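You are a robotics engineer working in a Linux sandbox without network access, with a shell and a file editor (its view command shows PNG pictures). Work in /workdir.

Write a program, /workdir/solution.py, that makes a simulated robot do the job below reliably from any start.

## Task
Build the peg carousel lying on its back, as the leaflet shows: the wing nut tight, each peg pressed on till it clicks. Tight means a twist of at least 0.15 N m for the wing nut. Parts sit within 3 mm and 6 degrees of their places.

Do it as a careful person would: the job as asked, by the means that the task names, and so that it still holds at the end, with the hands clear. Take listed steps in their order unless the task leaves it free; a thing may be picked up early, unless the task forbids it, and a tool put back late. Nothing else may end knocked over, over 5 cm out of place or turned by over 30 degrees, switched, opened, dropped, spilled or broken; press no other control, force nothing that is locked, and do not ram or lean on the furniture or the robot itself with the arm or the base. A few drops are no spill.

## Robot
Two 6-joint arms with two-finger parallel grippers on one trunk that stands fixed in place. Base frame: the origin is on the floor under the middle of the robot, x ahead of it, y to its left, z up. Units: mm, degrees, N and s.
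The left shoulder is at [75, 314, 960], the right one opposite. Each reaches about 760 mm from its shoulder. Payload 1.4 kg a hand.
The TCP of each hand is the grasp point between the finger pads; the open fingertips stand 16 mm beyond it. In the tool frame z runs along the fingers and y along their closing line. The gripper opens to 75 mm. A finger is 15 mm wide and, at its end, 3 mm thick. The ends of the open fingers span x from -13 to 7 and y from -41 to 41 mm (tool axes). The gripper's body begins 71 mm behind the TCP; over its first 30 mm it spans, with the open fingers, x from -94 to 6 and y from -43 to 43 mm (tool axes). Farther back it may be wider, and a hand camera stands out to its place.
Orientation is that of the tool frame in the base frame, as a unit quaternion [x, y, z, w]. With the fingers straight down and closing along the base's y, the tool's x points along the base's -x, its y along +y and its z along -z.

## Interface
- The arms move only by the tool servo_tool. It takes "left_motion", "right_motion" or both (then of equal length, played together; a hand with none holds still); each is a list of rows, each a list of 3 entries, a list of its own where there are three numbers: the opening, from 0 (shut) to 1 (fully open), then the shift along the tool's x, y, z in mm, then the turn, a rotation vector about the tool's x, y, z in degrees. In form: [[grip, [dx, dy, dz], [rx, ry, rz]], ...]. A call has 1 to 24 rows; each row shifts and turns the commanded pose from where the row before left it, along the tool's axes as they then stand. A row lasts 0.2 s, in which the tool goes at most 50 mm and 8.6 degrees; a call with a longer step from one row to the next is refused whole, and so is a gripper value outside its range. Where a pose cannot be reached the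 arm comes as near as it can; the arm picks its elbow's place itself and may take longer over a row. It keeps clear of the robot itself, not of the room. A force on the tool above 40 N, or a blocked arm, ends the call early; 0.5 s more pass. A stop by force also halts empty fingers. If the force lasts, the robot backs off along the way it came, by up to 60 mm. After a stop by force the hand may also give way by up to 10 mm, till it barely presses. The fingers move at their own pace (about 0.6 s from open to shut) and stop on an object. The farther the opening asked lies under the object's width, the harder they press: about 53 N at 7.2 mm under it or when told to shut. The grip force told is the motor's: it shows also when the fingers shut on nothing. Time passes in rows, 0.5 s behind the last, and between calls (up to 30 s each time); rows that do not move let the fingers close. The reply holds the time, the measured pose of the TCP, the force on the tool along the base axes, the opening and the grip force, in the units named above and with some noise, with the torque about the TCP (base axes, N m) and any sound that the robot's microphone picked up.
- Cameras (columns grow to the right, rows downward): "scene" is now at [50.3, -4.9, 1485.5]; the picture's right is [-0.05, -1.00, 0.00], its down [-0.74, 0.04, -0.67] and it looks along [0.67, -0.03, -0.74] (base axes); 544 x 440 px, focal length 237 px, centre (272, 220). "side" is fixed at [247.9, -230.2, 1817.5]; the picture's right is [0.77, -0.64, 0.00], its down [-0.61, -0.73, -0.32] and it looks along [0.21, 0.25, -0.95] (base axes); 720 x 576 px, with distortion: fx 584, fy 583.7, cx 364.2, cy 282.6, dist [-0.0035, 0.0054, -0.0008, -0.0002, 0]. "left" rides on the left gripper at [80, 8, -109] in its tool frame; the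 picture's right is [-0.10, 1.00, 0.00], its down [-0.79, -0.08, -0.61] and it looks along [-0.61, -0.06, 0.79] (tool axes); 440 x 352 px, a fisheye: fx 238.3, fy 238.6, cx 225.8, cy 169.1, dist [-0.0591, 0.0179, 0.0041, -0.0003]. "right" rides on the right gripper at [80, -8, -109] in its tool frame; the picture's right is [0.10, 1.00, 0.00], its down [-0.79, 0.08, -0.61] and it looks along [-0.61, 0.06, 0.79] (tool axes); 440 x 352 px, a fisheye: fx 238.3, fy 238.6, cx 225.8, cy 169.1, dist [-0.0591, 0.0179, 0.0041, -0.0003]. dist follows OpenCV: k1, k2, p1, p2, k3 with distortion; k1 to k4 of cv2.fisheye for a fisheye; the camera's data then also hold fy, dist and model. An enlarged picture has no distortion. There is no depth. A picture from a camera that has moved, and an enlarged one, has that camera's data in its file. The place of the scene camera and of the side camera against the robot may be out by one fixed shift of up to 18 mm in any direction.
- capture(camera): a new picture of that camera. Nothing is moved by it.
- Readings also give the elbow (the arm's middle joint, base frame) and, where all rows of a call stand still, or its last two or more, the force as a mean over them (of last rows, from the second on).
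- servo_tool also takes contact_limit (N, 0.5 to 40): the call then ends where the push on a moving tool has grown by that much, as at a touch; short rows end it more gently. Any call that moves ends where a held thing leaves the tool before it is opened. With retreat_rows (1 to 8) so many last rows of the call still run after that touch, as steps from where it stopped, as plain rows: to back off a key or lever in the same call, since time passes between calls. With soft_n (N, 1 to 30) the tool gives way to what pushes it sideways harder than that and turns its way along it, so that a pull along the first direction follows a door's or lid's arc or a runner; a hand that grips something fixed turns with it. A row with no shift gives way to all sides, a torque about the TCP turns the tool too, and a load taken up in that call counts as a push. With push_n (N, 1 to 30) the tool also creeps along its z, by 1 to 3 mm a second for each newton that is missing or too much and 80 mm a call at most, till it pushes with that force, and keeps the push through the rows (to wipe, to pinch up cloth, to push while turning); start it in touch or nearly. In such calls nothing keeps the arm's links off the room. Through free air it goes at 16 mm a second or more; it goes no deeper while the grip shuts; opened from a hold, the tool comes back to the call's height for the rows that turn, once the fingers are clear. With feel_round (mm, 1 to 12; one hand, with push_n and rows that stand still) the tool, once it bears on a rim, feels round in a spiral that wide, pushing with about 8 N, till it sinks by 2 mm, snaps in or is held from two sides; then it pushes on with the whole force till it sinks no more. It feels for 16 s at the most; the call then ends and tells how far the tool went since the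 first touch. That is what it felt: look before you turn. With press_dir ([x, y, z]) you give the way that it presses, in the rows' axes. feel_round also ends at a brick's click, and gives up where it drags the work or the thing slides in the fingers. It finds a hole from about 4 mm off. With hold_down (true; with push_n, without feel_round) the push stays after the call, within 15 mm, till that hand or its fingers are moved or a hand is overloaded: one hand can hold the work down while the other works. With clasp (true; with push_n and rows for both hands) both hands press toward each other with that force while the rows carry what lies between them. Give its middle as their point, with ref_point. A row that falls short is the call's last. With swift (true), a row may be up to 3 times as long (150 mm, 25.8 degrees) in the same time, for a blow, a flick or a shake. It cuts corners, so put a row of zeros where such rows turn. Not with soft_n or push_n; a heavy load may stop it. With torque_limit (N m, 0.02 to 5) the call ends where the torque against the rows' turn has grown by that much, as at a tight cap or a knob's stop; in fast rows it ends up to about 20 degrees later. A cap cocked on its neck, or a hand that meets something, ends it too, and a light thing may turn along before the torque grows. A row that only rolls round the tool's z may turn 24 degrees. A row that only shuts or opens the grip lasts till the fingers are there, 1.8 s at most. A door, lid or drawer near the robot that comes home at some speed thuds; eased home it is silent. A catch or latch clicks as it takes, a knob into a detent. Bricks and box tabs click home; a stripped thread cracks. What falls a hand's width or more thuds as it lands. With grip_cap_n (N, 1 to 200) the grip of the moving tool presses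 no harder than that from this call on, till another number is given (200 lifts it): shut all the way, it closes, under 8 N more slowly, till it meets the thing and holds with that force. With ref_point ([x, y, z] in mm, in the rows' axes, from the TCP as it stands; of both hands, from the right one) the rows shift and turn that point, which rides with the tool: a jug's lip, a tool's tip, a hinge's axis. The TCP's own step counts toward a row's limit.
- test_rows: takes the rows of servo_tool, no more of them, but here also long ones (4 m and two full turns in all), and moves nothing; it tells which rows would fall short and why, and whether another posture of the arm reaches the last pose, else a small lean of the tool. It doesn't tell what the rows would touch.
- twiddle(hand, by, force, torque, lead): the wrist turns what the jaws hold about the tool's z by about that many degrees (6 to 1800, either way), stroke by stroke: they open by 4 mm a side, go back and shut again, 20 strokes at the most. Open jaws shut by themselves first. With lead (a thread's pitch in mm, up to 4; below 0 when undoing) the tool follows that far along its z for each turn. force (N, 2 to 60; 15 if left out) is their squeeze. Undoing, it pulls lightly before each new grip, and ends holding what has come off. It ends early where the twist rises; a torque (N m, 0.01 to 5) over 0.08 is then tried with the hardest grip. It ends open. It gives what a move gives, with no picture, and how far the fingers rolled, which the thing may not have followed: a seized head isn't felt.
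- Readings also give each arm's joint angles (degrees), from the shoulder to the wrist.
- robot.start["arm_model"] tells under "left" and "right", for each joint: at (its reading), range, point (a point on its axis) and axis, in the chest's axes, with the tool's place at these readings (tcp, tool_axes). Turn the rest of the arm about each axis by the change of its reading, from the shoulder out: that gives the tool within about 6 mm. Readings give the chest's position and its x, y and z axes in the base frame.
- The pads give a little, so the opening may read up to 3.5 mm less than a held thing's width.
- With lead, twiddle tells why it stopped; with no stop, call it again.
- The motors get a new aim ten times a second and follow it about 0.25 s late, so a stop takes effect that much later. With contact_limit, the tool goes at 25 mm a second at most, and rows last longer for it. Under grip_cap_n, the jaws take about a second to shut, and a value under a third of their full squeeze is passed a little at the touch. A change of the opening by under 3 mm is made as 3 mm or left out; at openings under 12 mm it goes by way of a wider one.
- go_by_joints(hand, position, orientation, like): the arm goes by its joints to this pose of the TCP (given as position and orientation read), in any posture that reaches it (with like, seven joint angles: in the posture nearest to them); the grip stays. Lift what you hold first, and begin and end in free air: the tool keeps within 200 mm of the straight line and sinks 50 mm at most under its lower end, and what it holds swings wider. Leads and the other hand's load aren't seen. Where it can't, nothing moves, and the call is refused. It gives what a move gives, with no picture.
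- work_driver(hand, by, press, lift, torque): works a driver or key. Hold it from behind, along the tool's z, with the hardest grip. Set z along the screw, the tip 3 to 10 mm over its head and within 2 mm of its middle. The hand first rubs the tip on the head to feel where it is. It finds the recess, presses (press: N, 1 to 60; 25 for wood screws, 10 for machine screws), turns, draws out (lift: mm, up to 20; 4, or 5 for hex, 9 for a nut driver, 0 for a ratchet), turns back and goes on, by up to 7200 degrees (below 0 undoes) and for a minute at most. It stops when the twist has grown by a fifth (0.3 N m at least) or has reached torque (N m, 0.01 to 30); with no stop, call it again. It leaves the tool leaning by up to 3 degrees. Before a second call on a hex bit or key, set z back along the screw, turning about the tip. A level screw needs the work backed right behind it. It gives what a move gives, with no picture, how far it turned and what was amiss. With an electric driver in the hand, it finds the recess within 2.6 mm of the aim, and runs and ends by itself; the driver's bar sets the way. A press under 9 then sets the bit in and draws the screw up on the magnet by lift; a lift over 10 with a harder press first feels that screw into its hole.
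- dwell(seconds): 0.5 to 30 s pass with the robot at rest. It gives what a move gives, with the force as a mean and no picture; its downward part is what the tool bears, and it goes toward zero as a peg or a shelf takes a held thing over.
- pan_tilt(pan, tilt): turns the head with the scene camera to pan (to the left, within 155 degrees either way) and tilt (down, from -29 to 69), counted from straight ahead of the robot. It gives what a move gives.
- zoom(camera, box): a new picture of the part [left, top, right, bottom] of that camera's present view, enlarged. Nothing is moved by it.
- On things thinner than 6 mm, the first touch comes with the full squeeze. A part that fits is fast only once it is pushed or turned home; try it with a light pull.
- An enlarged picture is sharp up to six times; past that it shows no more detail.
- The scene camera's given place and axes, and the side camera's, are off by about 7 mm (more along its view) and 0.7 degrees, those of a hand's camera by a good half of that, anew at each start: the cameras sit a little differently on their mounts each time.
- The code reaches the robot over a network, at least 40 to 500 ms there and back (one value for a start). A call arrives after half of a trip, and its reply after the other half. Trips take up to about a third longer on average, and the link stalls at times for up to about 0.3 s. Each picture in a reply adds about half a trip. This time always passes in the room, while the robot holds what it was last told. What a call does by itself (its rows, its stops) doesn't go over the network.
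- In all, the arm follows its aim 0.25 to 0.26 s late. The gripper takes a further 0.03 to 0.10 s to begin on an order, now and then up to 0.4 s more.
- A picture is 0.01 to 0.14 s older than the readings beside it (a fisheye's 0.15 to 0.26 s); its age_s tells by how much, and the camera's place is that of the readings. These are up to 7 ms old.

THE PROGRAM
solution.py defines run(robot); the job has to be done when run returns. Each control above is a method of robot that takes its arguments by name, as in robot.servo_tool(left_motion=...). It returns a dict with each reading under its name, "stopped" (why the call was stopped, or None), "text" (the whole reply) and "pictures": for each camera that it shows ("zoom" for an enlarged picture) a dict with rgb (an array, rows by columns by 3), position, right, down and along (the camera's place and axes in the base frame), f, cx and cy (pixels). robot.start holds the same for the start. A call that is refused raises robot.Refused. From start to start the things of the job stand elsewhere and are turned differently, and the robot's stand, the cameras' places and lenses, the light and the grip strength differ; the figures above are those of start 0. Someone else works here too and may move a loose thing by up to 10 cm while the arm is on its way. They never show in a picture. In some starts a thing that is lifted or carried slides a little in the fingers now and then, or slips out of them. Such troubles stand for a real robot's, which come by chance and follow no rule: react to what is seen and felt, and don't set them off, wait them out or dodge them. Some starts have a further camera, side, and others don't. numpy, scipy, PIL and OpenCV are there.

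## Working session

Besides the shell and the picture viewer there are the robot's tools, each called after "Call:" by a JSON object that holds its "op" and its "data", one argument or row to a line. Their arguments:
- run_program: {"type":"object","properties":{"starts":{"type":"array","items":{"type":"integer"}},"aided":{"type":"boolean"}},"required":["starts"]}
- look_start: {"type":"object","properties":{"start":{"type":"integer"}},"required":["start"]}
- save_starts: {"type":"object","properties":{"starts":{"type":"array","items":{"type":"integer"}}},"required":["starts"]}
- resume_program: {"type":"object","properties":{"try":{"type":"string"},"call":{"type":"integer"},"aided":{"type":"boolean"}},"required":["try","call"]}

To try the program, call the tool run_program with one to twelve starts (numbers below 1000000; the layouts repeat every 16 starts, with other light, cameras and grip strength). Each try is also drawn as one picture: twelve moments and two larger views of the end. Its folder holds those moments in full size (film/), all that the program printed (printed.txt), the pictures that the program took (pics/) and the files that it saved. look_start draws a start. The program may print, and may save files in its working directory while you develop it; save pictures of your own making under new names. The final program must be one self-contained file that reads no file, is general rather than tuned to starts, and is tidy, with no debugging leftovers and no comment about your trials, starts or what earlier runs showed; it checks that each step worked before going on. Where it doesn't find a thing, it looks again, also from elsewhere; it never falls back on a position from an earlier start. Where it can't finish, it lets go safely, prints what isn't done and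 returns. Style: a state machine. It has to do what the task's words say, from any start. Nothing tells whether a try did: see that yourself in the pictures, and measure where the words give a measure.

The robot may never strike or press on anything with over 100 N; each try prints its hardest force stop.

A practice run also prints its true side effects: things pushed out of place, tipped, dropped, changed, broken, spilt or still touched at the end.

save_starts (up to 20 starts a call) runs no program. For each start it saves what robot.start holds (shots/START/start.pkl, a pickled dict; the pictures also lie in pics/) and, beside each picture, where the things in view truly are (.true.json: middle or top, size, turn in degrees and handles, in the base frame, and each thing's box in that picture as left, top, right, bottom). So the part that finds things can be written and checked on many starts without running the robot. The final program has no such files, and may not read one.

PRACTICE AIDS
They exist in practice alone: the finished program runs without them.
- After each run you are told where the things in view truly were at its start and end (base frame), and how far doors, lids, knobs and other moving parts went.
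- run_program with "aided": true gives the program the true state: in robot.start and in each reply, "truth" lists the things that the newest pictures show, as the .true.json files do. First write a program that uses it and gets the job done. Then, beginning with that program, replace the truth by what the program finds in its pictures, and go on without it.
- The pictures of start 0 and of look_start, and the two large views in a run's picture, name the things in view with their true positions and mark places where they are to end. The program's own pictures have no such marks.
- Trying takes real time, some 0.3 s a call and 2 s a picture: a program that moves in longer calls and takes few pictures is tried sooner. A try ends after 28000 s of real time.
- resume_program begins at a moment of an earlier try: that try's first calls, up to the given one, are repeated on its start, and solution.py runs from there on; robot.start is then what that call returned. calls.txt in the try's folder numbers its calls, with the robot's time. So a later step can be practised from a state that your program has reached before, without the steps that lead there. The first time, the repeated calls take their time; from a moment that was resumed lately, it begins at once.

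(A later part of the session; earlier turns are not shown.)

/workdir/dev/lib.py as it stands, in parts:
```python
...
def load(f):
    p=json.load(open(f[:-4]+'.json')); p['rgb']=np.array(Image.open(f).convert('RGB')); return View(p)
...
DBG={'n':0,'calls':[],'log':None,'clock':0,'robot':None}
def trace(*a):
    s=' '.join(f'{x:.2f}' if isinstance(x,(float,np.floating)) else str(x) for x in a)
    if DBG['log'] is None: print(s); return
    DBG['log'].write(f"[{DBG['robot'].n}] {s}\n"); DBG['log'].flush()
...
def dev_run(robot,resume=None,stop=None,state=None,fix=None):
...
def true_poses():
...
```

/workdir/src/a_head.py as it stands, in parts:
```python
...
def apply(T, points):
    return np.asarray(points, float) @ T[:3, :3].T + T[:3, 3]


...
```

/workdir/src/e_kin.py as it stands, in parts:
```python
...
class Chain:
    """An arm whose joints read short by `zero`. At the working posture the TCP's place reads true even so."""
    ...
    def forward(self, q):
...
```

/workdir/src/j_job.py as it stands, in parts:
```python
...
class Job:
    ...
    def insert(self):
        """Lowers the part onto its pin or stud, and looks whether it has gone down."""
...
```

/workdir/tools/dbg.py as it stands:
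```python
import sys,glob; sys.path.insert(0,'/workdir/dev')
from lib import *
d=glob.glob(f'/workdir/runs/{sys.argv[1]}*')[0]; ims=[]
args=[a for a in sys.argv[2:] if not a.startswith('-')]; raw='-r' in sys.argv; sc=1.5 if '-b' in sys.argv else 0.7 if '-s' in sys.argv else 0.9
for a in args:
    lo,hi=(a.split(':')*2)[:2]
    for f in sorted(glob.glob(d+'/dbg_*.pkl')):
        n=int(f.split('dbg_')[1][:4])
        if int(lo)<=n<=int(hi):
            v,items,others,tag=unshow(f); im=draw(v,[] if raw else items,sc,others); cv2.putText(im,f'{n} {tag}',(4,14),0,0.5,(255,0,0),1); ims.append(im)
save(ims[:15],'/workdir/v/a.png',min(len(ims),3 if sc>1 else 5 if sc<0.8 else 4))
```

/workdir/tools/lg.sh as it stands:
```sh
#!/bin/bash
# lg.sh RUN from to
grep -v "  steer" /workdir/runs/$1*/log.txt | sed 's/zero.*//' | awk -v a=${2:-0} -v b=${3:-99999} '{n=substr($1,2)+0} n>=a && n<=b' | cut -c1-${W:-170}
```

```bash
cd /workdir && python - <<'E'
import sys; sys.path.insert(0,'dev')
from lib import *
for run,lo,hi in (('55',385,393),('55',468,479),('61',444,454)):
    C=pickle.load(open(f'runs/033_start{run}/calls.pkl','rb')); st=pickle.load(open(f'shots/{int(run)%16}/start.pkl','rb'))
    for n,side,j,a,F,M,w,z in C:
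        if lo<=n<=hi:
            T=Chain(st['arm_model'][side]['point'][0],z).forward(j); print(run,n,apply(T,(0,0,9)),'q',j,'w',w)
E
sed -n '389,394p' runs/033_start55/calls.txt | cut -c1-160
```

```text
55 385 [ 319.  -120.1  790.2] q [ 36.9  19.  111.5  38.8  13.5  58.2] w 74.9
55 386 [ 319.  -120.2  790.1] q [ 36.9  19.  111.5  38.8  13.5  58.3] w 41.0
55 387 [ 317.1 -120.8  787.1] q [ 37.   19.4 111.7  38.5  13.4  58.2] w 41.0
55 388 [ 318.2 -120.7  787.2] q [ 37.1  21.2 108.9  46.7  16.   87.6] w 41.0
55 389 [ 319.5 -120.5  789.5] q [ 37.   20.9 108.7  46.9  16.1  87.7] w 41.0
55 390 [ 320.7 -119.6  789.8] q [ 37.   20.9 108.6  46.7  16.1  87.5] w 74.9
55 391 [ 318.1 -119.2  792.9] q [ 36.4  16.9 114.2  31.2  -1.4  -5.7] w 74.9
55 392 [ 317.5 -119.6  792. ] q [ 35.9  21.  107.8  50.  -14.5 -93.1] w 74.9
55 468 [ 304.3 -145.8  786. ] q [ 36.8  17.  115.5  45.7  -8.9 -93.1] w 40.6
55 469 [ 304.2 -144.8  786. ] q [ 36.7  17.1 115.5  40.6  -8.1 -63.7] w 40.6
55 470 [ 304.  -143.4  785.8] q [ 36.   17.2 115.5  36.4  -5.  -34.3] w 40.6
55 471 [ 304.8 -142.6  785.8] q [ 34.8  17.4 115.3  34.5  -0.3  -5.5] w 40.6
55 472 [ 306.2 -142.7  785.4] q [ 33.6  17.4 115.5  34.6   4.9  23.1] w 40.6
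55 473 [ 307.4 -143.4  785. ] q [ 32.4  17.4 115.4  37.6   9.1  52. ] w 41.0
55 474 [ 307.9 -145.   785.2] q [ 31.8  17.2 115.4  42.6  11.7  82. ] w 41.0
55 475 [ 309.2 -143.9  787.2] q [ 31.8  16.9 115.2  42.7  11.6  82. ] w 40.6
55 476 [ 311.4 -142.   787.6] q [ 31.8  16.9 115.2  42.1  11.6  82. ] w 74.9
55 477 [ 307.5 -143.3  793.3] q [ 34.4  16.2 114.7  36.   -0.9  -7.9] w 74.9
55 478 [ 306.4 -143.7  792.3] q [ 36.5  16.1 114.8  46.8  -9.6 -92.4] w 74.9
61 444 [360.7  39.7 784.6] q [ 49.1  49.7  61.9  63.3 -11.3 -61.7] w 40.7
61 445 [360.2  39.1 784.4] q [ 49.1  47.9  65.5  55.9  -6.3 -31.5] w 40.7
61 446 [361.1  39.4 785.1] q [49.3 47.1 66.9 52.7  1.2 -2.2] w 40.7
61 447 [360.1  38.3 784. ] q [49.4 48.2 65.  56.2  8.7 27. ] w 40.7
61 448 [360.2  39.  784.7] q [49.6 49.8 61.6 63.1 14.4 57.3] w 40.7
61 449 [359.7  38.9 784.7] q [49.6 52.3 56.9 73.  16.5 88.1] w 40.7
61 450 [362.2  41.3 788.3] q [49.6 52.1 56.5 72.9 16.5 88. ] w 40.7
61 451 [362.9  42.7 788.8] q [49.6 52.  56.5 72.6 16.5 88. ] w 74.9
61 452 [360.7  41.4 788.7] q [49.3 47.2 65.8 53.9 -0.  -4.9] w 74.9
61 453 [362.7  43.6 792.6] q [ 48.9  51.5  56.5  73.5 -13.7 -92.3] w 74.9
389 615.0 s servo_tool
390 616.4 s servo_tool
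391 622.0 s servo_tool
392 627.3 s servo_tool
393 628.3 s go_by_joints
394 628.6 s zoom
```

```bash
cd /workdir && ls runs/033_start55/ck_03[7-9]* && cat > solution.py <<'E'
import sys; sys.path.insert(0,'/workdir/dev')
from lib import *
import lib
def run(robot):
    def fix(job):
        spy=job.robot
        for name in ('servo_tool','go_by_joints'):
            def f(name=name,**kw):
                spy.n+=1; r=getattr(spy.r,name)(**kw)
                t=r.get('truth'); 
                c=spy.r.capture(camera='right'); DBG['truth']=c.get('truth')
                trace(name,len(kw.get('right_motion',[])),r['right_position'],[(x['name'][:8],x['centre'],x['yaw'],x['tilt']) for s,T,x in true_poses() if s in (NUT,DISC)])
                return r
            setattr(spy,name,f)
    dev_run(robot,resume=('033_start55',379),fix=fix,stop=lambda job,name: name=='recover' or DBG['robot'].n>400)
E
```

```text
runs/033_start55/ck_0371.pkl
runs/033_start55/ck_0375.pkl
runs/033_start55/ck_0379.pkl
runs/033_start55/ck_0390.pkl
runs/033_start55/ck_0394.pkl
runs/033_start55/ck_0395.pkl
```

Call:
{"op": "resume_program", "data": {
  "try": "033_start55",
  "call": 379,
  "aided": true
}}

```text
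start 55: the program ran to its end; ended at 662 s after 54 calls; force stops 0; side effects: none; picture: runs/034_start55/film.png
truly, at the start (base frame, mm): carousel hub middle [427.0, -163.0, 761.0], turned 138.0 degrees; carousel arm middle [271.0, 167.0, 758.0], turned -97.0 degrees; carousel arm middle [314.0, 162.0, 758.0], turned -97.0 degrees; carousel arm middle [357.0, 157.0, 758.0], turned -97.0 degrees; carousel arm middle [399.0, 152.0, 758.0], turned -97.0 degrees; carousel arm middle [442.0, 147.0, 758.0], turned -97.0 degrees; carousel arm middle [485.0, 141.0, 758.0], turned -97.0 degrees; locking disc middle [450.0, -370.0, 749.0], turned -90.0 degrees; swivel peg middle [290.0, -345.0, 781.0], turned -90.0 degrees; swivel peg middle [290.0, -420.0, 781.0], turned -90.0 degrees; swivel peg middle [290.0, -495.0, 781.0], turned -90.0 degrees; swivel peg middle [360.0, -345.0, 781.0], turned -90.0 degrees; swivel peg middle [360.0, -420.0, 781.0], turned -90.0 degrees; swivel peg middle [360.0, -495.0, 781.0], turned -90.0 degrees; wing nut middle [450.0, -475.0, 755.0], turned -90.0 degrees; arm tray middle [378.0, 155.0, 746.0], turned -97.0 degrees
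truly, at the end (base frame, mm): carousel hub middle [312.0, -86.0, 761.0], turned 11.0 degrees; carousel arm middle [365.0, -173.0, 754.0], turned -46.0 degrees; carousel arm middle [386.0, -107.0, 754.0], turned 14.0 degrees; carousel arm middle [273.0, -69.0, 754.0], turned 131.0 degrees; carousel arm middle [340.0, -55.0, 754.0], turned 73.0 degrees; carousel arm middle [297.0, -187.0, 754.0], turned -108.0 degrees; carousel arm middle [251.0, -133.0, 754.0], turned -171.0 degrees; locking disc middle [318.0, -122.0, 763.0], turned -55.0 degrees; swivel peg middle [290.0, -345.0, 781.0], turned -90.0 degrees; swivel peg middle [290.0, -420.0, 781.0], turned -90.0 degrees; swivel peg middle [290.0, -495.0, 781.0], turned -90.0 degrees; swivel peg middle [360.0, -345.0, 781.0], turned -90.0 degrees; swivel peg middle [360.0, -420.0, 781.0], turned -90.0 degrees; swivel peg middle [360.0, -495.0, 781.0], turned -90.0 degrees; wing nut middle [318.0, -122.0, 786.0], turned 45.0 degrees; arm tray middle [378.0, 155.0, 746.0], turned -97.0 degrees
real 47 s, cpu 1 s
```

```bash
cd /workdir && W=190 tools/lg.sh 034 | head -40
```

```text
[379] STATE screw
[380] servo_tool 24 [315.6, -109.7, 803.0] [('locking ', [319.0, -119.0, 763.0], -54.0, 0), ('wing nut', [319.0, -119.0, 786.0], -108.0, 0)]
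[381] servo_tool 1 [316.1, -109.9, 803.4] [('locking ', [319.0, -119.0, 763.0], -54.0, 0), ('wing nut', [319.0, -119.0, 786.0], -108.0, 0)]
[382] go_by_joints 0 [316.2, -110.2, 803.3] [('locking ', [319.0, -119.0, 763.0], -54.0, 0), ('wing nut', [319.0, -119.0, 786.0], -108.0, 0)]
[382] reset [-0.1 -0.   0.  -0.  -0.  -0.1] 605.40
[383] sight 0.88 201 raw [ 3.6 -1.  -0. ] now [ 3.6 -1. ] -0.07 
[384] servo_tool 3 [316.7, -110.8, 799.8] [('locking ', [319.0, -119.0, 763.0], -54.0, 0), ('wing nut', [319.0, -119.0, 786.0], -108.0, 0)]
[385] servo_tool 3 [316.9, -109.8, 800.8] [('locking ', [319.0, -119.0, 763.0], -54.0, 0), ('wing nut', [319.0, -119.0, 786.0], -108.0, 0)]
[386] servo_tool 3 [318.0, -109.4, 801.0] [('locking ', [319.0, -119.0, 763.0], -54.0, 0), ('wing nut', [319.0, -119.0, 786.0], -108.0, 0)]
[386] grasp error [ 1.  -0.4  0.5] [ 0.3 -0.2 -0.4]
[387] servo_tool 2 [318.1, -109.5, 801.0] [('locking ', [319.0, -119.0, 763.0], -54.0, 0), ('wing nut', [319.0, -119.0, 786.0], -108.0, 0)]
[387] width 41.00
[388] servo_tool 6 [315.1, -109.7, 797.5] [('locking ', [319.0, -119.0, 763.0], -54.0, 0), ('wing nut', [319.0, -119.0, 786.0], -108.0, 0)]
[389] servo_tool 7 [318.2, -110.8, 797.1] [('locking ', [319.0, -119.0, 763.0], -54.0, 0), ('wing nut', [319.0, -119.0, 786.0], -136.0, 0)]
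[389] twists [10.] force [ 0.5  0.1 20.9] z 774.65
[390] servo_tool 2 [319.6, -110.1, 799.8] [('locking ', [319.0, -119.0, 763.0], -54.0, 0), ('wing nut', [319.0, -119.0, 786.0], -136.0, 0)]
[391] servo_tool 2 [319.7, -109.9, 800.0] [('locking ', [319.0, -119.0, 763.0], -55.0, 0), ('wing nut', [319.0, -119.0, 786.0], -136.0, 0)]
[391] STATE screw
[392] servo_tool 24 [316.1, -111.7, 803.2] [('locking ', [319.0, -119.0, 763.0], -55.0, 0), ('wing nut', [319.0, -119.0, 786.0], -136.0, 0)]
[393] servo_tool 23 [320.6, -114.3, 802.3] [('locking ', [319.0, -119.0, 763.0], -55.0, 0), ('wing nut', [319.0, -119.0, 786.0], -136.0, 0)]
[394] go_by_joints 0 [320.3, -113.9, 802.2] [('locking ', [319.0, -119.0, 763.0], -55.0, 0), ('wing nut', [319.0, -119.0, 786.0], -136.0, 0)]
[394] reset [ 0.1  0.   0.  -0.   0.   0.1] 634.40
[395] sight 0.76 199 raw [-6.1 -5.   0.4] now [-6.1 -5. ] 0.11 
[396] servo_tool 3 [314.1, -118.3, 800.9] [('locking ', [319.0, -119.0, 763.0], -55.0, 0), ('wing nut', [319.0, -119.0, 786.0], -136.0, 0)]
[397] servo_tool 3 [315.7, -117.9, 800.8] [('locking ', [319.0, -119.0, 763.0], -55.0, 0), ('wing nut', [319.0, -119.0, 786.0], -136.0, 0)]
[397] grasp error [-0.3 -0.5  0.8] [0.1 0.2 0.2]
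[398] servo_tool 2 [315.8, -118.1, 800.9] [('locking ', [319.0, -119.0, 763.0], -55.0, 0), ('wing nut', [319.0, -119.0, 786.0], -136.0, 0)]
[398] width 41.00
[399] servo_tool 6 [314.1, -118.3, 798.2] [('locking ', [319.0, -119.0, 763.0], -55.0, 0), ('wing nut', [319.0, -119.0, 786.0], -136.0, 0)]
[400] servo_tool 7 [312.2, -118.0, 798.5] [('locking ', [319.0, -120.0, 763.0], -55.0, 0), ('wing nut', [319.0, -120.0, 786.0], -165.0, 0)]
[401] servo_tool 7 [311.4, -115.7, 798.5] [('locking ', [319.0, -120.0, 763.0], -55.0, 0), ('wing nut', [319.0, -120.0, 786.0], 164.0, 0)]
[402] servo_tool 7 [311.8, -114.4, 798.8] [('locking ', [319.0, -120.0, 763.0], -55.0, 0), ('wing nut', [319.0, -120.0, 786.0], 134.0, 0)]
[403] servo_tool 7 [313.6, -113.4, 798.6] [('locking ', [319.0, -121.0, 763.0], -55.0, 0), ('wing nut', [319.0, -121.0, 786.0], 104.0, 0)]
[404] servo_tool 7 [315.8, -113.4, 798.4] [('locking ', [319.0, -121.0, 763.0], -55.0, 0), ('wing nut', [319.0, -121.0, 786.0], 74.0, 0)]
[405] servo_tool 7 [315.6, -114.0, 796.6] [('locking ', [319.0, -122.0, 763.0], -55.0, 0), ('wing nut', [318.0, -122.0, 786.0], 44.0, 0)]
[405] twists [ 6.  5. 13.  4. 11. 10.] force [ 2.5  2.2 20.3] z 775.05
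[406] servo_tool 2 [319.4, -113.5, 800.5] [('locking ', [318.0, -122.0, 763.0], -55.0, 0), ('wing nut', [318.0, -122.0, 786.0], 44.0, 0)]
[407] servo_tool 2 [318.5, -113.9, 799.9] [('locking ', [318.0, -122.0, 763.0], -55.0, 0), ('wing nut', [318.0, -122.0, 786.0], 45.0, 0)]
[407] STATE screw
```

```bash
cd /workdir && python tools/dbg.py 033_start52 146:148 166:168 -s; python - <<'E'
import sys; sys.path.insert(0,'dev')
from lib import *
for run,lo,hi in (('52',143,149),('52',164,168),('52',112,118)):
    C=pickle.load(open(f'runs/033_start{run}/calls.pkl','rb')); st=pickle.load(open(f'shots/{int(run)%16}/start.pkl','rb'))
    for n,side,j,a,F,M,w,z in C:
        if lo<=n<=hi:
            T=Chain(st['arm_model'][side]['point'][0],z).forward(j); print(run,n,T[:3,3],'q',j,'off',j-a,'F',F.round(0))
E
W=130 tools/lg.sh 033_start52 160 168 | grep -v STATE
```

```text
52 144 [553.3 241.5 825.9] q [-11.1  66.1  24.1  92.4   0.5  77.2] off [-0.   0.5 -1.1 -0.5 -0.1  0.1] F [ 6. -0.  0.]
52 147 [540.9 244.8 787.1] q [-11.3  59.2  46.8  73.8  -0.4  78.4] off [0.1 0.1 1.  0.8 0.1 0.1] F [-4.  1. -1.]
52 149 [543.4 245.1 789.8] q [-11.2  59.1  46.4  73.8  -0.4  78.4] off [ 0.1 -0.1 -0.3 -0.   0.1  0. ] F [ 1. -0.  0.]
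52 164 [560.2 242.2 828.9] q [-11.   66.2  23.4  92.2   0.2  80.3] off [ 0.  -0.2 -0.5 -1.  -0.4  0.2] F [ 5. -1.  0.]
52 167 [549.1 244.3 790.1] q [-11.2  59.   46.5  73.   -0.2  81.5] off [0.1 0.  0.5 0.4 0.  0.2] F [-5.  1. -0.]
52 113 [502.8 253.4 775.5] q [-0.6 53.9 59.5 71.6 28.3 88.9] off [-0.   0.5 -0.5  0.7 -0.1 -0.1] F [ 1.  0. -1.]
52 114 [502.4 248.1 762.6] q [-1.3 54.9 60.8 68.7 28.3 88.1] off [ 0.2  0.1  0.   0.3 -0.1  0.1] F [ 3.  1. -0.]
52 115 [505.5 247.9 762.6] q [-1.2 55.1 60.6 68.1 28.8 88.2] off [ 0.1  0.1 -0.2 -0.2 -0.2  0.1] F [ 3.  1. -0.]
52 116 [504.5 247.2 762.6] q [-1.1 55.2 60.5 68.4 29.1 88.1] off [ 0.   0.1 -0.1 -0.1 -0.2 -0.1] F [-2. -1.  0.]
52 117 [504.2 246.  763.2] q [-1.1 55.1 60.4 68.6 29.5 88.2] off [-0.  -0.  -0.  -0.   0.1  0.1] F [-0. -0.  0.]
52 118 [504.2 245.9 763.3] q [-1.1 55.  60.8 68.2 29.6 88.1] off [-0.  -0.2  0.3 -0.4  0.1 -0. ] F [-0.  0. -0.]
[161] reset [-0.  -0.1  0.1 -0.1  0.1 -0.3] 238.60
[163] sight 0.78 866 raw [0.3 2.9 2.1] now [0.6 5.1] -2.08 
[165] reset [-0.1  0.4 -0.7  0.7 -0.  -0.1] 245.10
[166] sight 0.91 318 raw [ 5.   0.2 -1.5] now [ 5. -0.] -1.44 
[166] grasp arm [559.8 275.1] 1.93 [ 6. -0.  0.]
[168] TROUBLE a part is not where it was seen before
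```

View /workdir/v/a.png

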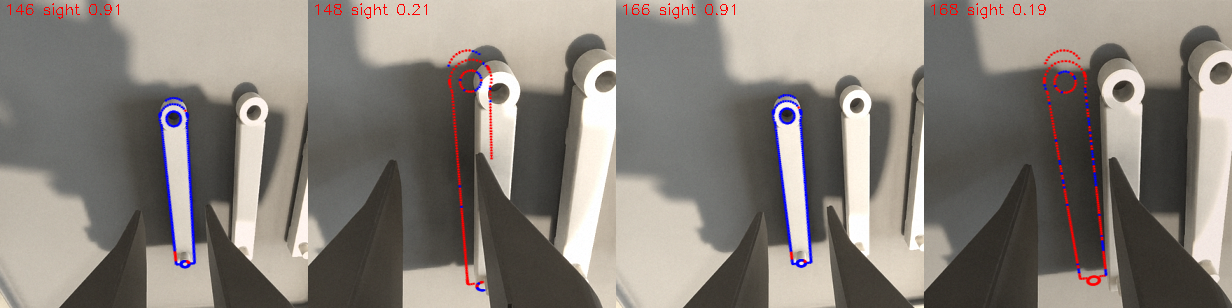

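```bash
cd /workdir && ls && wc -l src/*.py && cat solution.py && cat src/a_head.py src/b_shapes.py src/c_parts.py
```

```text
dev
pics
runs
shots
solution.py
src
src_bak032
src_bak033
start0
tools
v
   98 src/a_head.py
  124 src/b_shapes.py
   76 src/c_parts.py
  222 src/d_view.py
   58 src/e_kin.py
  214 src/f_hand.py
  134 src/g_find.py
  206 src/h_plan.py
  104 src/i_table.py
  482 src/j_job.py
 1718 total
import sys; sys.path.insert(0,'/workdir/dev')
from lib import *
import lib
def run(robot):
    def fix(job):
        spy=job.robot
        for name in ('servo_tool','go_by_joints'):
            def f(name=name,**kw):
                spy.n+=1; r=getattr(spy.r,name)(**kw)
                t=r.get('truth'); 
                c=spy.r.capture(camera='right'); DBG['truth']=c.get('truth')
                trace(name,len(kw.get('right_motion',[])),r['right_position'],[(x['name'][:8],x['centre'],x['yaw'],x['tilt']) for s,T,x in true_poses() if s in (NUT,DISC)])
                return r
            setattr(spy,name,f)
    dev_run(robot,resume=('033_start55',379),fix=fix,stop=lambda job,name: name=='recover' or DBG['robot'].n>400)
import itertools

import cv2
import numpy as np
from scipy import ndimage
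from scipy.spatial import ConvexHull, KDTree
from scipy.spatial.transform import Rotation

# ---------------------------------------------------------------------------------------------
# Poses (4 x 4 matrices; mm and degrees)
# ---------------------------------------------------------------------------------------------
UP = np.array([0.0, 0.0, 1.0])


def unit(v):
    v = np.asarray(v, float)
    return v / (np.linalg.norm(v, axis=-1, keepdims=True) + 1e-12)


def wrap(angle, period=360.0):
    return (angle + period / 2) % period - period / 2


def rot(vector):
    return Rotation.from_rotvec(vector, degrees=True).as_matrix()


def about(axis, angle):
    c, s = np.cos(np.radians(angle)), np.sin(np.radians(angle))
    i, j = (axis + 1) % 3, (axis + 2) % 3
    R = np.eye(3)
    R[i, i], R[i, j], R[j, i], R[j, j] = c, -s, s, c
    return R


def rotvec(matrix):
    return Rotation.from_matrix(matrix[:3, :3]).as_rotvec(degrees=True)


def pose(place=(0, 0, 0), turn=None):
    T = np.eye(4)
    T[:3, 3] = place
    if turn is not None:
        T[:3, :3] = turn
    return T


def flat(x, y, z, yaw):
    return pose((x, y, z), about(2, yaw))


def inv(T):
    return pose(-T[:3, :3].T @ T[:3, 3], T[:3, :3].T)


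def apply(T, points):
    return np.asarray(points, float) @ T[:3, :3].T + T[:3, 3]


def shifted(T, by):
    return pose(T[:3, 3] + by, T[:3, :3])


def blend(A, B, share):
    return shifted(A @ pose(turn=rot(share * rotvec(inv(A) @ B))), share * (B[:3, 3] - A[:3, 3]))


def apart(A, B):
    """The level distance between two poses."""
    return np.linalg.norm(A[:2, 3] - B[:2, 3])


def yaw_of(T):
    return np.degrees(np.arctan2(T[1, 0], T[0, 0]))


def upright(T, z):
    return flat(T[0, 3], T[1, 3], z, yaw_of(T))


def angle_between(a, b):
    return np.degrees(np.arccos(np.clip(unit(a) @ unit(b), -1, 1)))


def turn_onto(a, b):
    """The shortest rotation that takes direction a to direction b."""
    return rot(unit(np.cross(a, b)) * angle_between(a, b))


def heading(yaw):
    return np.array([np.cos(np.radians(yaw)), np.sin(np.radians(yaw)), 0.0])


def tool_turn(yaw, pitch=0.0, roll=0.0):
    """Fingers down, the camera looking toward `yaw`; a pitch leans the fingertips that way too."""
    return about(2, yaw) @ about(1, 180 - pitch) @ about(0, roll)


# ---------------------------------------------------------------------------------------------
# Shapes: each part is a set of convex solids, with points sampled along their edges
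# ---------------------------------------------------------------------------------------------
NOTHING, TEAL, PINK, YELLOW, WHITE, STEEL, BLACK, HIDDEN = range(8)
CHROMA = {TEAL: (-1.0, 0.55, 0.45), PINK: (0.85, -1.0, 0.15), YELLOW: (0.55, 0.45, -1.0)}


class Solid:
    """A convex body: its face planes, and edge points with the normals of the faces that meet."""

    def __init__(self, corners, colour, spacing=1.2):
        corners = np.asarray(corners, float)
        hull = ConvexHull(corners)
        self.colour = colour
        self.corners = corners[hull.vertices]
        self.planes = hull.equations[np.unique(hull.equations.round(3) + 0.0, axis=0,
                                               return_index=True)[1]]
        self.middle = (corners.max(0) + corners.min(0)) / 2
        self.radius = np.linalg.norm(corners - self.middle, axis=1).max()
        edges = []
        for face, (triangle, others) in enumerate(zip(hull.simplices, hull.neighbors)):
            for k, other in enumerate(others):
                n1, n2 = hull.equations[face, :3], hull.equations[other, :3]
                if other < face or n1 @ n2 > 0.9995:
                    continue
                a, b = corners[np.delete(triangle, k)]
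                count = max(1, int(np.linalg.norm(b - a) / spacing))
                for share in (np.arange(count) + 0.5) / count:
                    edges.append([a + share * (b - a), unit(b - a), n1, n2])
        self.edges = np.array(edges)


def ring(radius, z, at=(0, 0), sides=24):
    a = (np.arange(sides) + 0.5) * 2 * np.pi / sides
    radius = radius / np.cos(np.pi / sides) ** 0.8
    return np.c_[at[0] + radius * np.cos(a), at[1] + radius * np.sin(a), np.full(sides, z)]


def lathe(profile, colour, at=(0, 0), sides=24):
    return Solid(np.vstack([ring(r, z, at, sides) for r, z in profile]), colour)


def slab(outline, half, colour, spacing=1.2):
    """An outline in the x-z plane, drawn out to both sides along y."""
    return Solid([(x, y, z) for x, z in outline for y in (-half, half)], colour, spacing)


def rod(a, b, radius, colour):
    a, b = np.array(a, float), np.array(b, float)
    end = ring(radius, 0, sides=20) @ turn_onto(UP, b - a).T
    return Solid(np.vstack([a + end, b + end]), colour, 2.0)


def rim(radius, z, slope=0.0, at=(0, 0), wall=-1, count=28):
    """The round edge of a light top face: its wall faces in (-1) or out (1), and up by `slope`."""
    out = np.array([heading(a) for a in np.arange(count) * 360 / count])
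    return np.stack([out * radius + (at[0], at[1], z), np.cross(UP, out),
                     np.tile(UP, (count, 1)), unit(slope * UP + wall * out)], axis=1)


class Shape:
    def __init__(self, solids, rims=(), mute=()):
        """Solids listed in `mute` hide what is behind them, but their own edges are not used."""
        self.solids = list(solids) + list(mute)
        self.colour = solids[0].colour
        self.edges = np.vstack([s.edges for s in solids] + list(rims))
        self.is_rim = np.arange(len(self.edges)) >= sum(len(s.edges) for s in solids)
        self.corners = np.vstack([s.corners for s in solids])
        self.middle = (self.corners.max(0) + self.corners.min(0)) / 2
        self.box = np.array(list(itertools.product(*zip(self.corners.min(0), self.corners.max(0)))))
        self.outline = self.edges[np.linspace(0, len(self.edges) - 1, 70).astype(int), 0]

    def around(self, T, margin):
        """Points that span the posed shape and a margin round it."""
        points = apply(T, self.corners[::len(self.corners) // 150 + 1])
        return (points[:, None] + margin * np.vstack([np.eye(3), -np.eye(3)]) * (1, 1, 0.5)).reshape(-1, 3)

    def distance(self, A, B):
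        return np.linalg.norm(apply(A, self.box) - apply(B, self.box), axis=1).mean()

    def cast(self, origin, rays):
        """Distance, face normal and colour where each ray first meets the shape."""
        depth = np.full(len(rays), np.inf)
        normal = np.zeros((len(rays), 3))
        colour = np.zeros(len(rays), int)
        for solid in self.solids:
            to = solid.middle - origin
            near = np.flatnonzero(to @ to - (rays @ to) ** 2 < solid.radius ** 2)
            if not len(near):
                continue
            slope = rays[near] @ solid.planes[:, :3].T
            slope[np.abs(slope) < 1e-9] = 1e-9
            t = -(solid.planes[:, :3] @ origin + solid.planes[:, 3] + 0.02) / slope
            entries = np.where(slope < 0, t, -np.inf)
            enter = entries.max(1)
            hit = (enter < np.where(slope > 0, t, np.inf).min(1)) & (0 < enter) & (enter < depth[near])
            depth[near[hit]] = enter[hit]
            normal[near[hit]] = solid.planes[entries[hit].argmax(1), :3]
            colour[near[hit]] = solid.colour
        return depth, normal, colour


def cast_all(things, origin, rays):
    """Like Shape.cast, for a list of (shape, pose) pairs."""
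    depth = np.full(len(rays), np.inf)
    normal = np.zeros((len(rays), 3))
    colour = np.zeros(len(rays), int)
    for shape, T in things:
        d, n, c = shape.cast(apply(inv(T), origin), rays @ T[:3, :3])
        nearer = d < depth
        depth[nearer], normal[nearer], colour[nearer] = d[nearer], n[nearer] @ T[:3, :3].T, c[nearer]
    return depth, normal, colour


class Loaded(Shape):
    """A shape with other things riding on it, which hide parts of it."""

    def __init__(self, shape, riders):
        vars(self).update(vars(shape), bare=shape, things=[(shape, pose())] + list(riders))

    def cast(self, origin, rays):
        return cast_all(self.things, origin, rays)


# ---------------------------------------------------------------------------------------------
# The parts of the kit, each with its origin at the bottom of its bore or stud, and the fingers
# ---------------------------------------------------------------------------------------------
TABLE_Z, TRAY_Z = 740.0, 744.0
PIN_RADIUS, PIN_TOP, CENTRE_STUD_TOP = 21.0, 15.8, 43.9
ARM_LENGTH, ARM_STUD, ARM_UNDERSIDE, ARM_TOP, ARM_STUD_TOP = 105.0, 96.0, 4.1, 17.4, 28.0
DISC_TOP, NUT_TOP, PEG_TOP = 10.0, 22.0, 74.0
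HOOK_YAW = 30.0
HOOK_WIRE = np.array([(x, 0, 3) for x in range(46, 73, 2)] + [(92, 0, 3) + 20 * heading(a) for a in range(-180, 50, 6)])
SLOT_ORDER = (60, 0, 300, 240, 180, 120)


def hub_shape():
    solids = [lathe([(40.9, 0), (40.9, 3.35)], TEAL, sides=72),
              lathe([(3.9, 3.35), (3.9, 42.6), (2.8, CENTRE_STUD_TOP)], TEAL)]
    wall = [(x, side * (x * np.tan(np.pi / 6) - gap / np.cos(np.pi / 6)), z)
            for z, inner, gap in ((3.35, 30.7, 7.57), (13.7, 30.7, 7.57), (PIN_TOP, 31.0, 8.97))
            for x in (inner, 38.15) for side in (-1, 1)]
    for yaw in SLOT_ORDER:
        solids.append(lathe([(3.35, 3.35), (3.35, 14.5), (2.2, PIN_TOP)], TEAL,
                            at=heading(yaw)[:2] * PIN_RADIUS))
        solids.append(Solid(apply(flat(0, 0, 0, yaw + 30), wall), TEAL))
    hook = heading(HOOK_YAW)
    return Shape(solids, mute=[rod(38 * hook + 3 * UP, 72 * hook + 3 * UP, 3.3, HIDDEN)])


def arm_shape():
    def block(x0, x1, z0, z1, half):
        return slab([(x0, z0), (x1, z0), (x0, z1), (x1, z1)], half, WHITE)

    return Shape([block(2.7, ARM_LENGTH, ARM_UNDERSIDE, ARM_TOP, 6.92),
                  lathe([(7.5, ARM_UNDERSIDE), (7.5, ARM_TOP)], WHITE, sides=36),
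                  block(22.4, 33.55, 0, ARM_UNDERSIDE, 5.95),
                  block(88.9, 104.3, 0, ARM_UNDERSIDE, 5.95)],
                 rims=[rim(3.82, ARM_TOP), rim(2.9, 27.7, at=(ARM_STUD, 0), wall=1, count=36)],
                 mute=[lathe([(3.5, ARM_TOP), (3.5, 26.9), (2.3, ARM_STUD_TOP)], WHITE, at=(ARM_STUD, 0))])


def disc_shape():
    return Shape([lathe([(26.9, 0), (28, 1.3), (28, 8.6), (26.9, DISC_TOP)], YELLOW, sides=60)],
                 rims=[rim(6.0, DISC_TOP, 1.0)])


def nut_shape():
    wing = [(6.0, 0.6), (21.0, 9.8), (21.1, NUT_TOP), (13.0, NUT_TOP), (6.0, 11.9)]
    return Shape([lathe([(8.95, 0), (8.95, 11.5)], TEAL, sides=32)]
                 + [slab([(side * x, z) for x, z in wing], 2.53, TEAL) for side in (-1, 1)],
                 rims=[rim(4.4, 11.5)])


def peg_shape():
    leg = [(9.15, 13.35), (6.6, 13.35), (1.75, 41.5), (6.75, 41.5)]
    jaw = [(1.75, 41.5), (6.75, 41.5), (5.6, 67.9), (3.05, PEG_TOP), (0.05, 70.85), (0.05, 57.0)]
    solids = [lathe([(7.5, 0), (7.5, 12.5)], PINK, sides=32)]
    solids += [slab([(side * x, z) for x, z in outline], 6.1, PINK)
               for outline in (leg, jaw) for side in (-1, 1)]
    return Shape(solids, mute=[rod((0, -6.4, 42), (0, 6.4, 42), 3.2, HIDDEN),
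                               lathe([(7.4, 12), (7.4, 15), (6, 18)], HIDDEN)])


def finger_shape(side, colour, margin=0.0):
    """One finger in the tool frame, with its pad at y = 0."""
    sections = [(15.95 + margin, 6.4, -6.6, 0.0, 2.55), (-11.5, 7.2, -28.0, 0.4, 7.0),
                (-49.15, 6.9, -61.7, 3.0, 23.1), (-66.0, 6.8, -74.5, 3.0, 26.1)]
    return [Solid([(x, side * y, z) for z, front, back, inner, outer in pair
                   for x in (front + margin, back - margin) for y in (inner - margin, outer + margin)], colour)
            for pair in zip(sections, sections[1:])]


HUB, ARM, DISC, NUT, PEG = hub_shape(), arm_shape(), disc_shape(), nut_shape(), peg_shape()
FINGERS = {side: Shape(finger_shape(side, HIDDEN, 1.0)) for side in (-1, 1)}
PALM = Shape([slab([(8, -59), (8, -120), (-94, -120), (-94, -59)], 70, HIDDEN, spacing=50)])
OPEN_FINGERS = Shape([Solid(solid.corners + (0, side * 37.5, 0), BLACK)
                      for side in (-1, 1) for solid in finger_shape(side, BLACK)], mute=PALM.solids)
```

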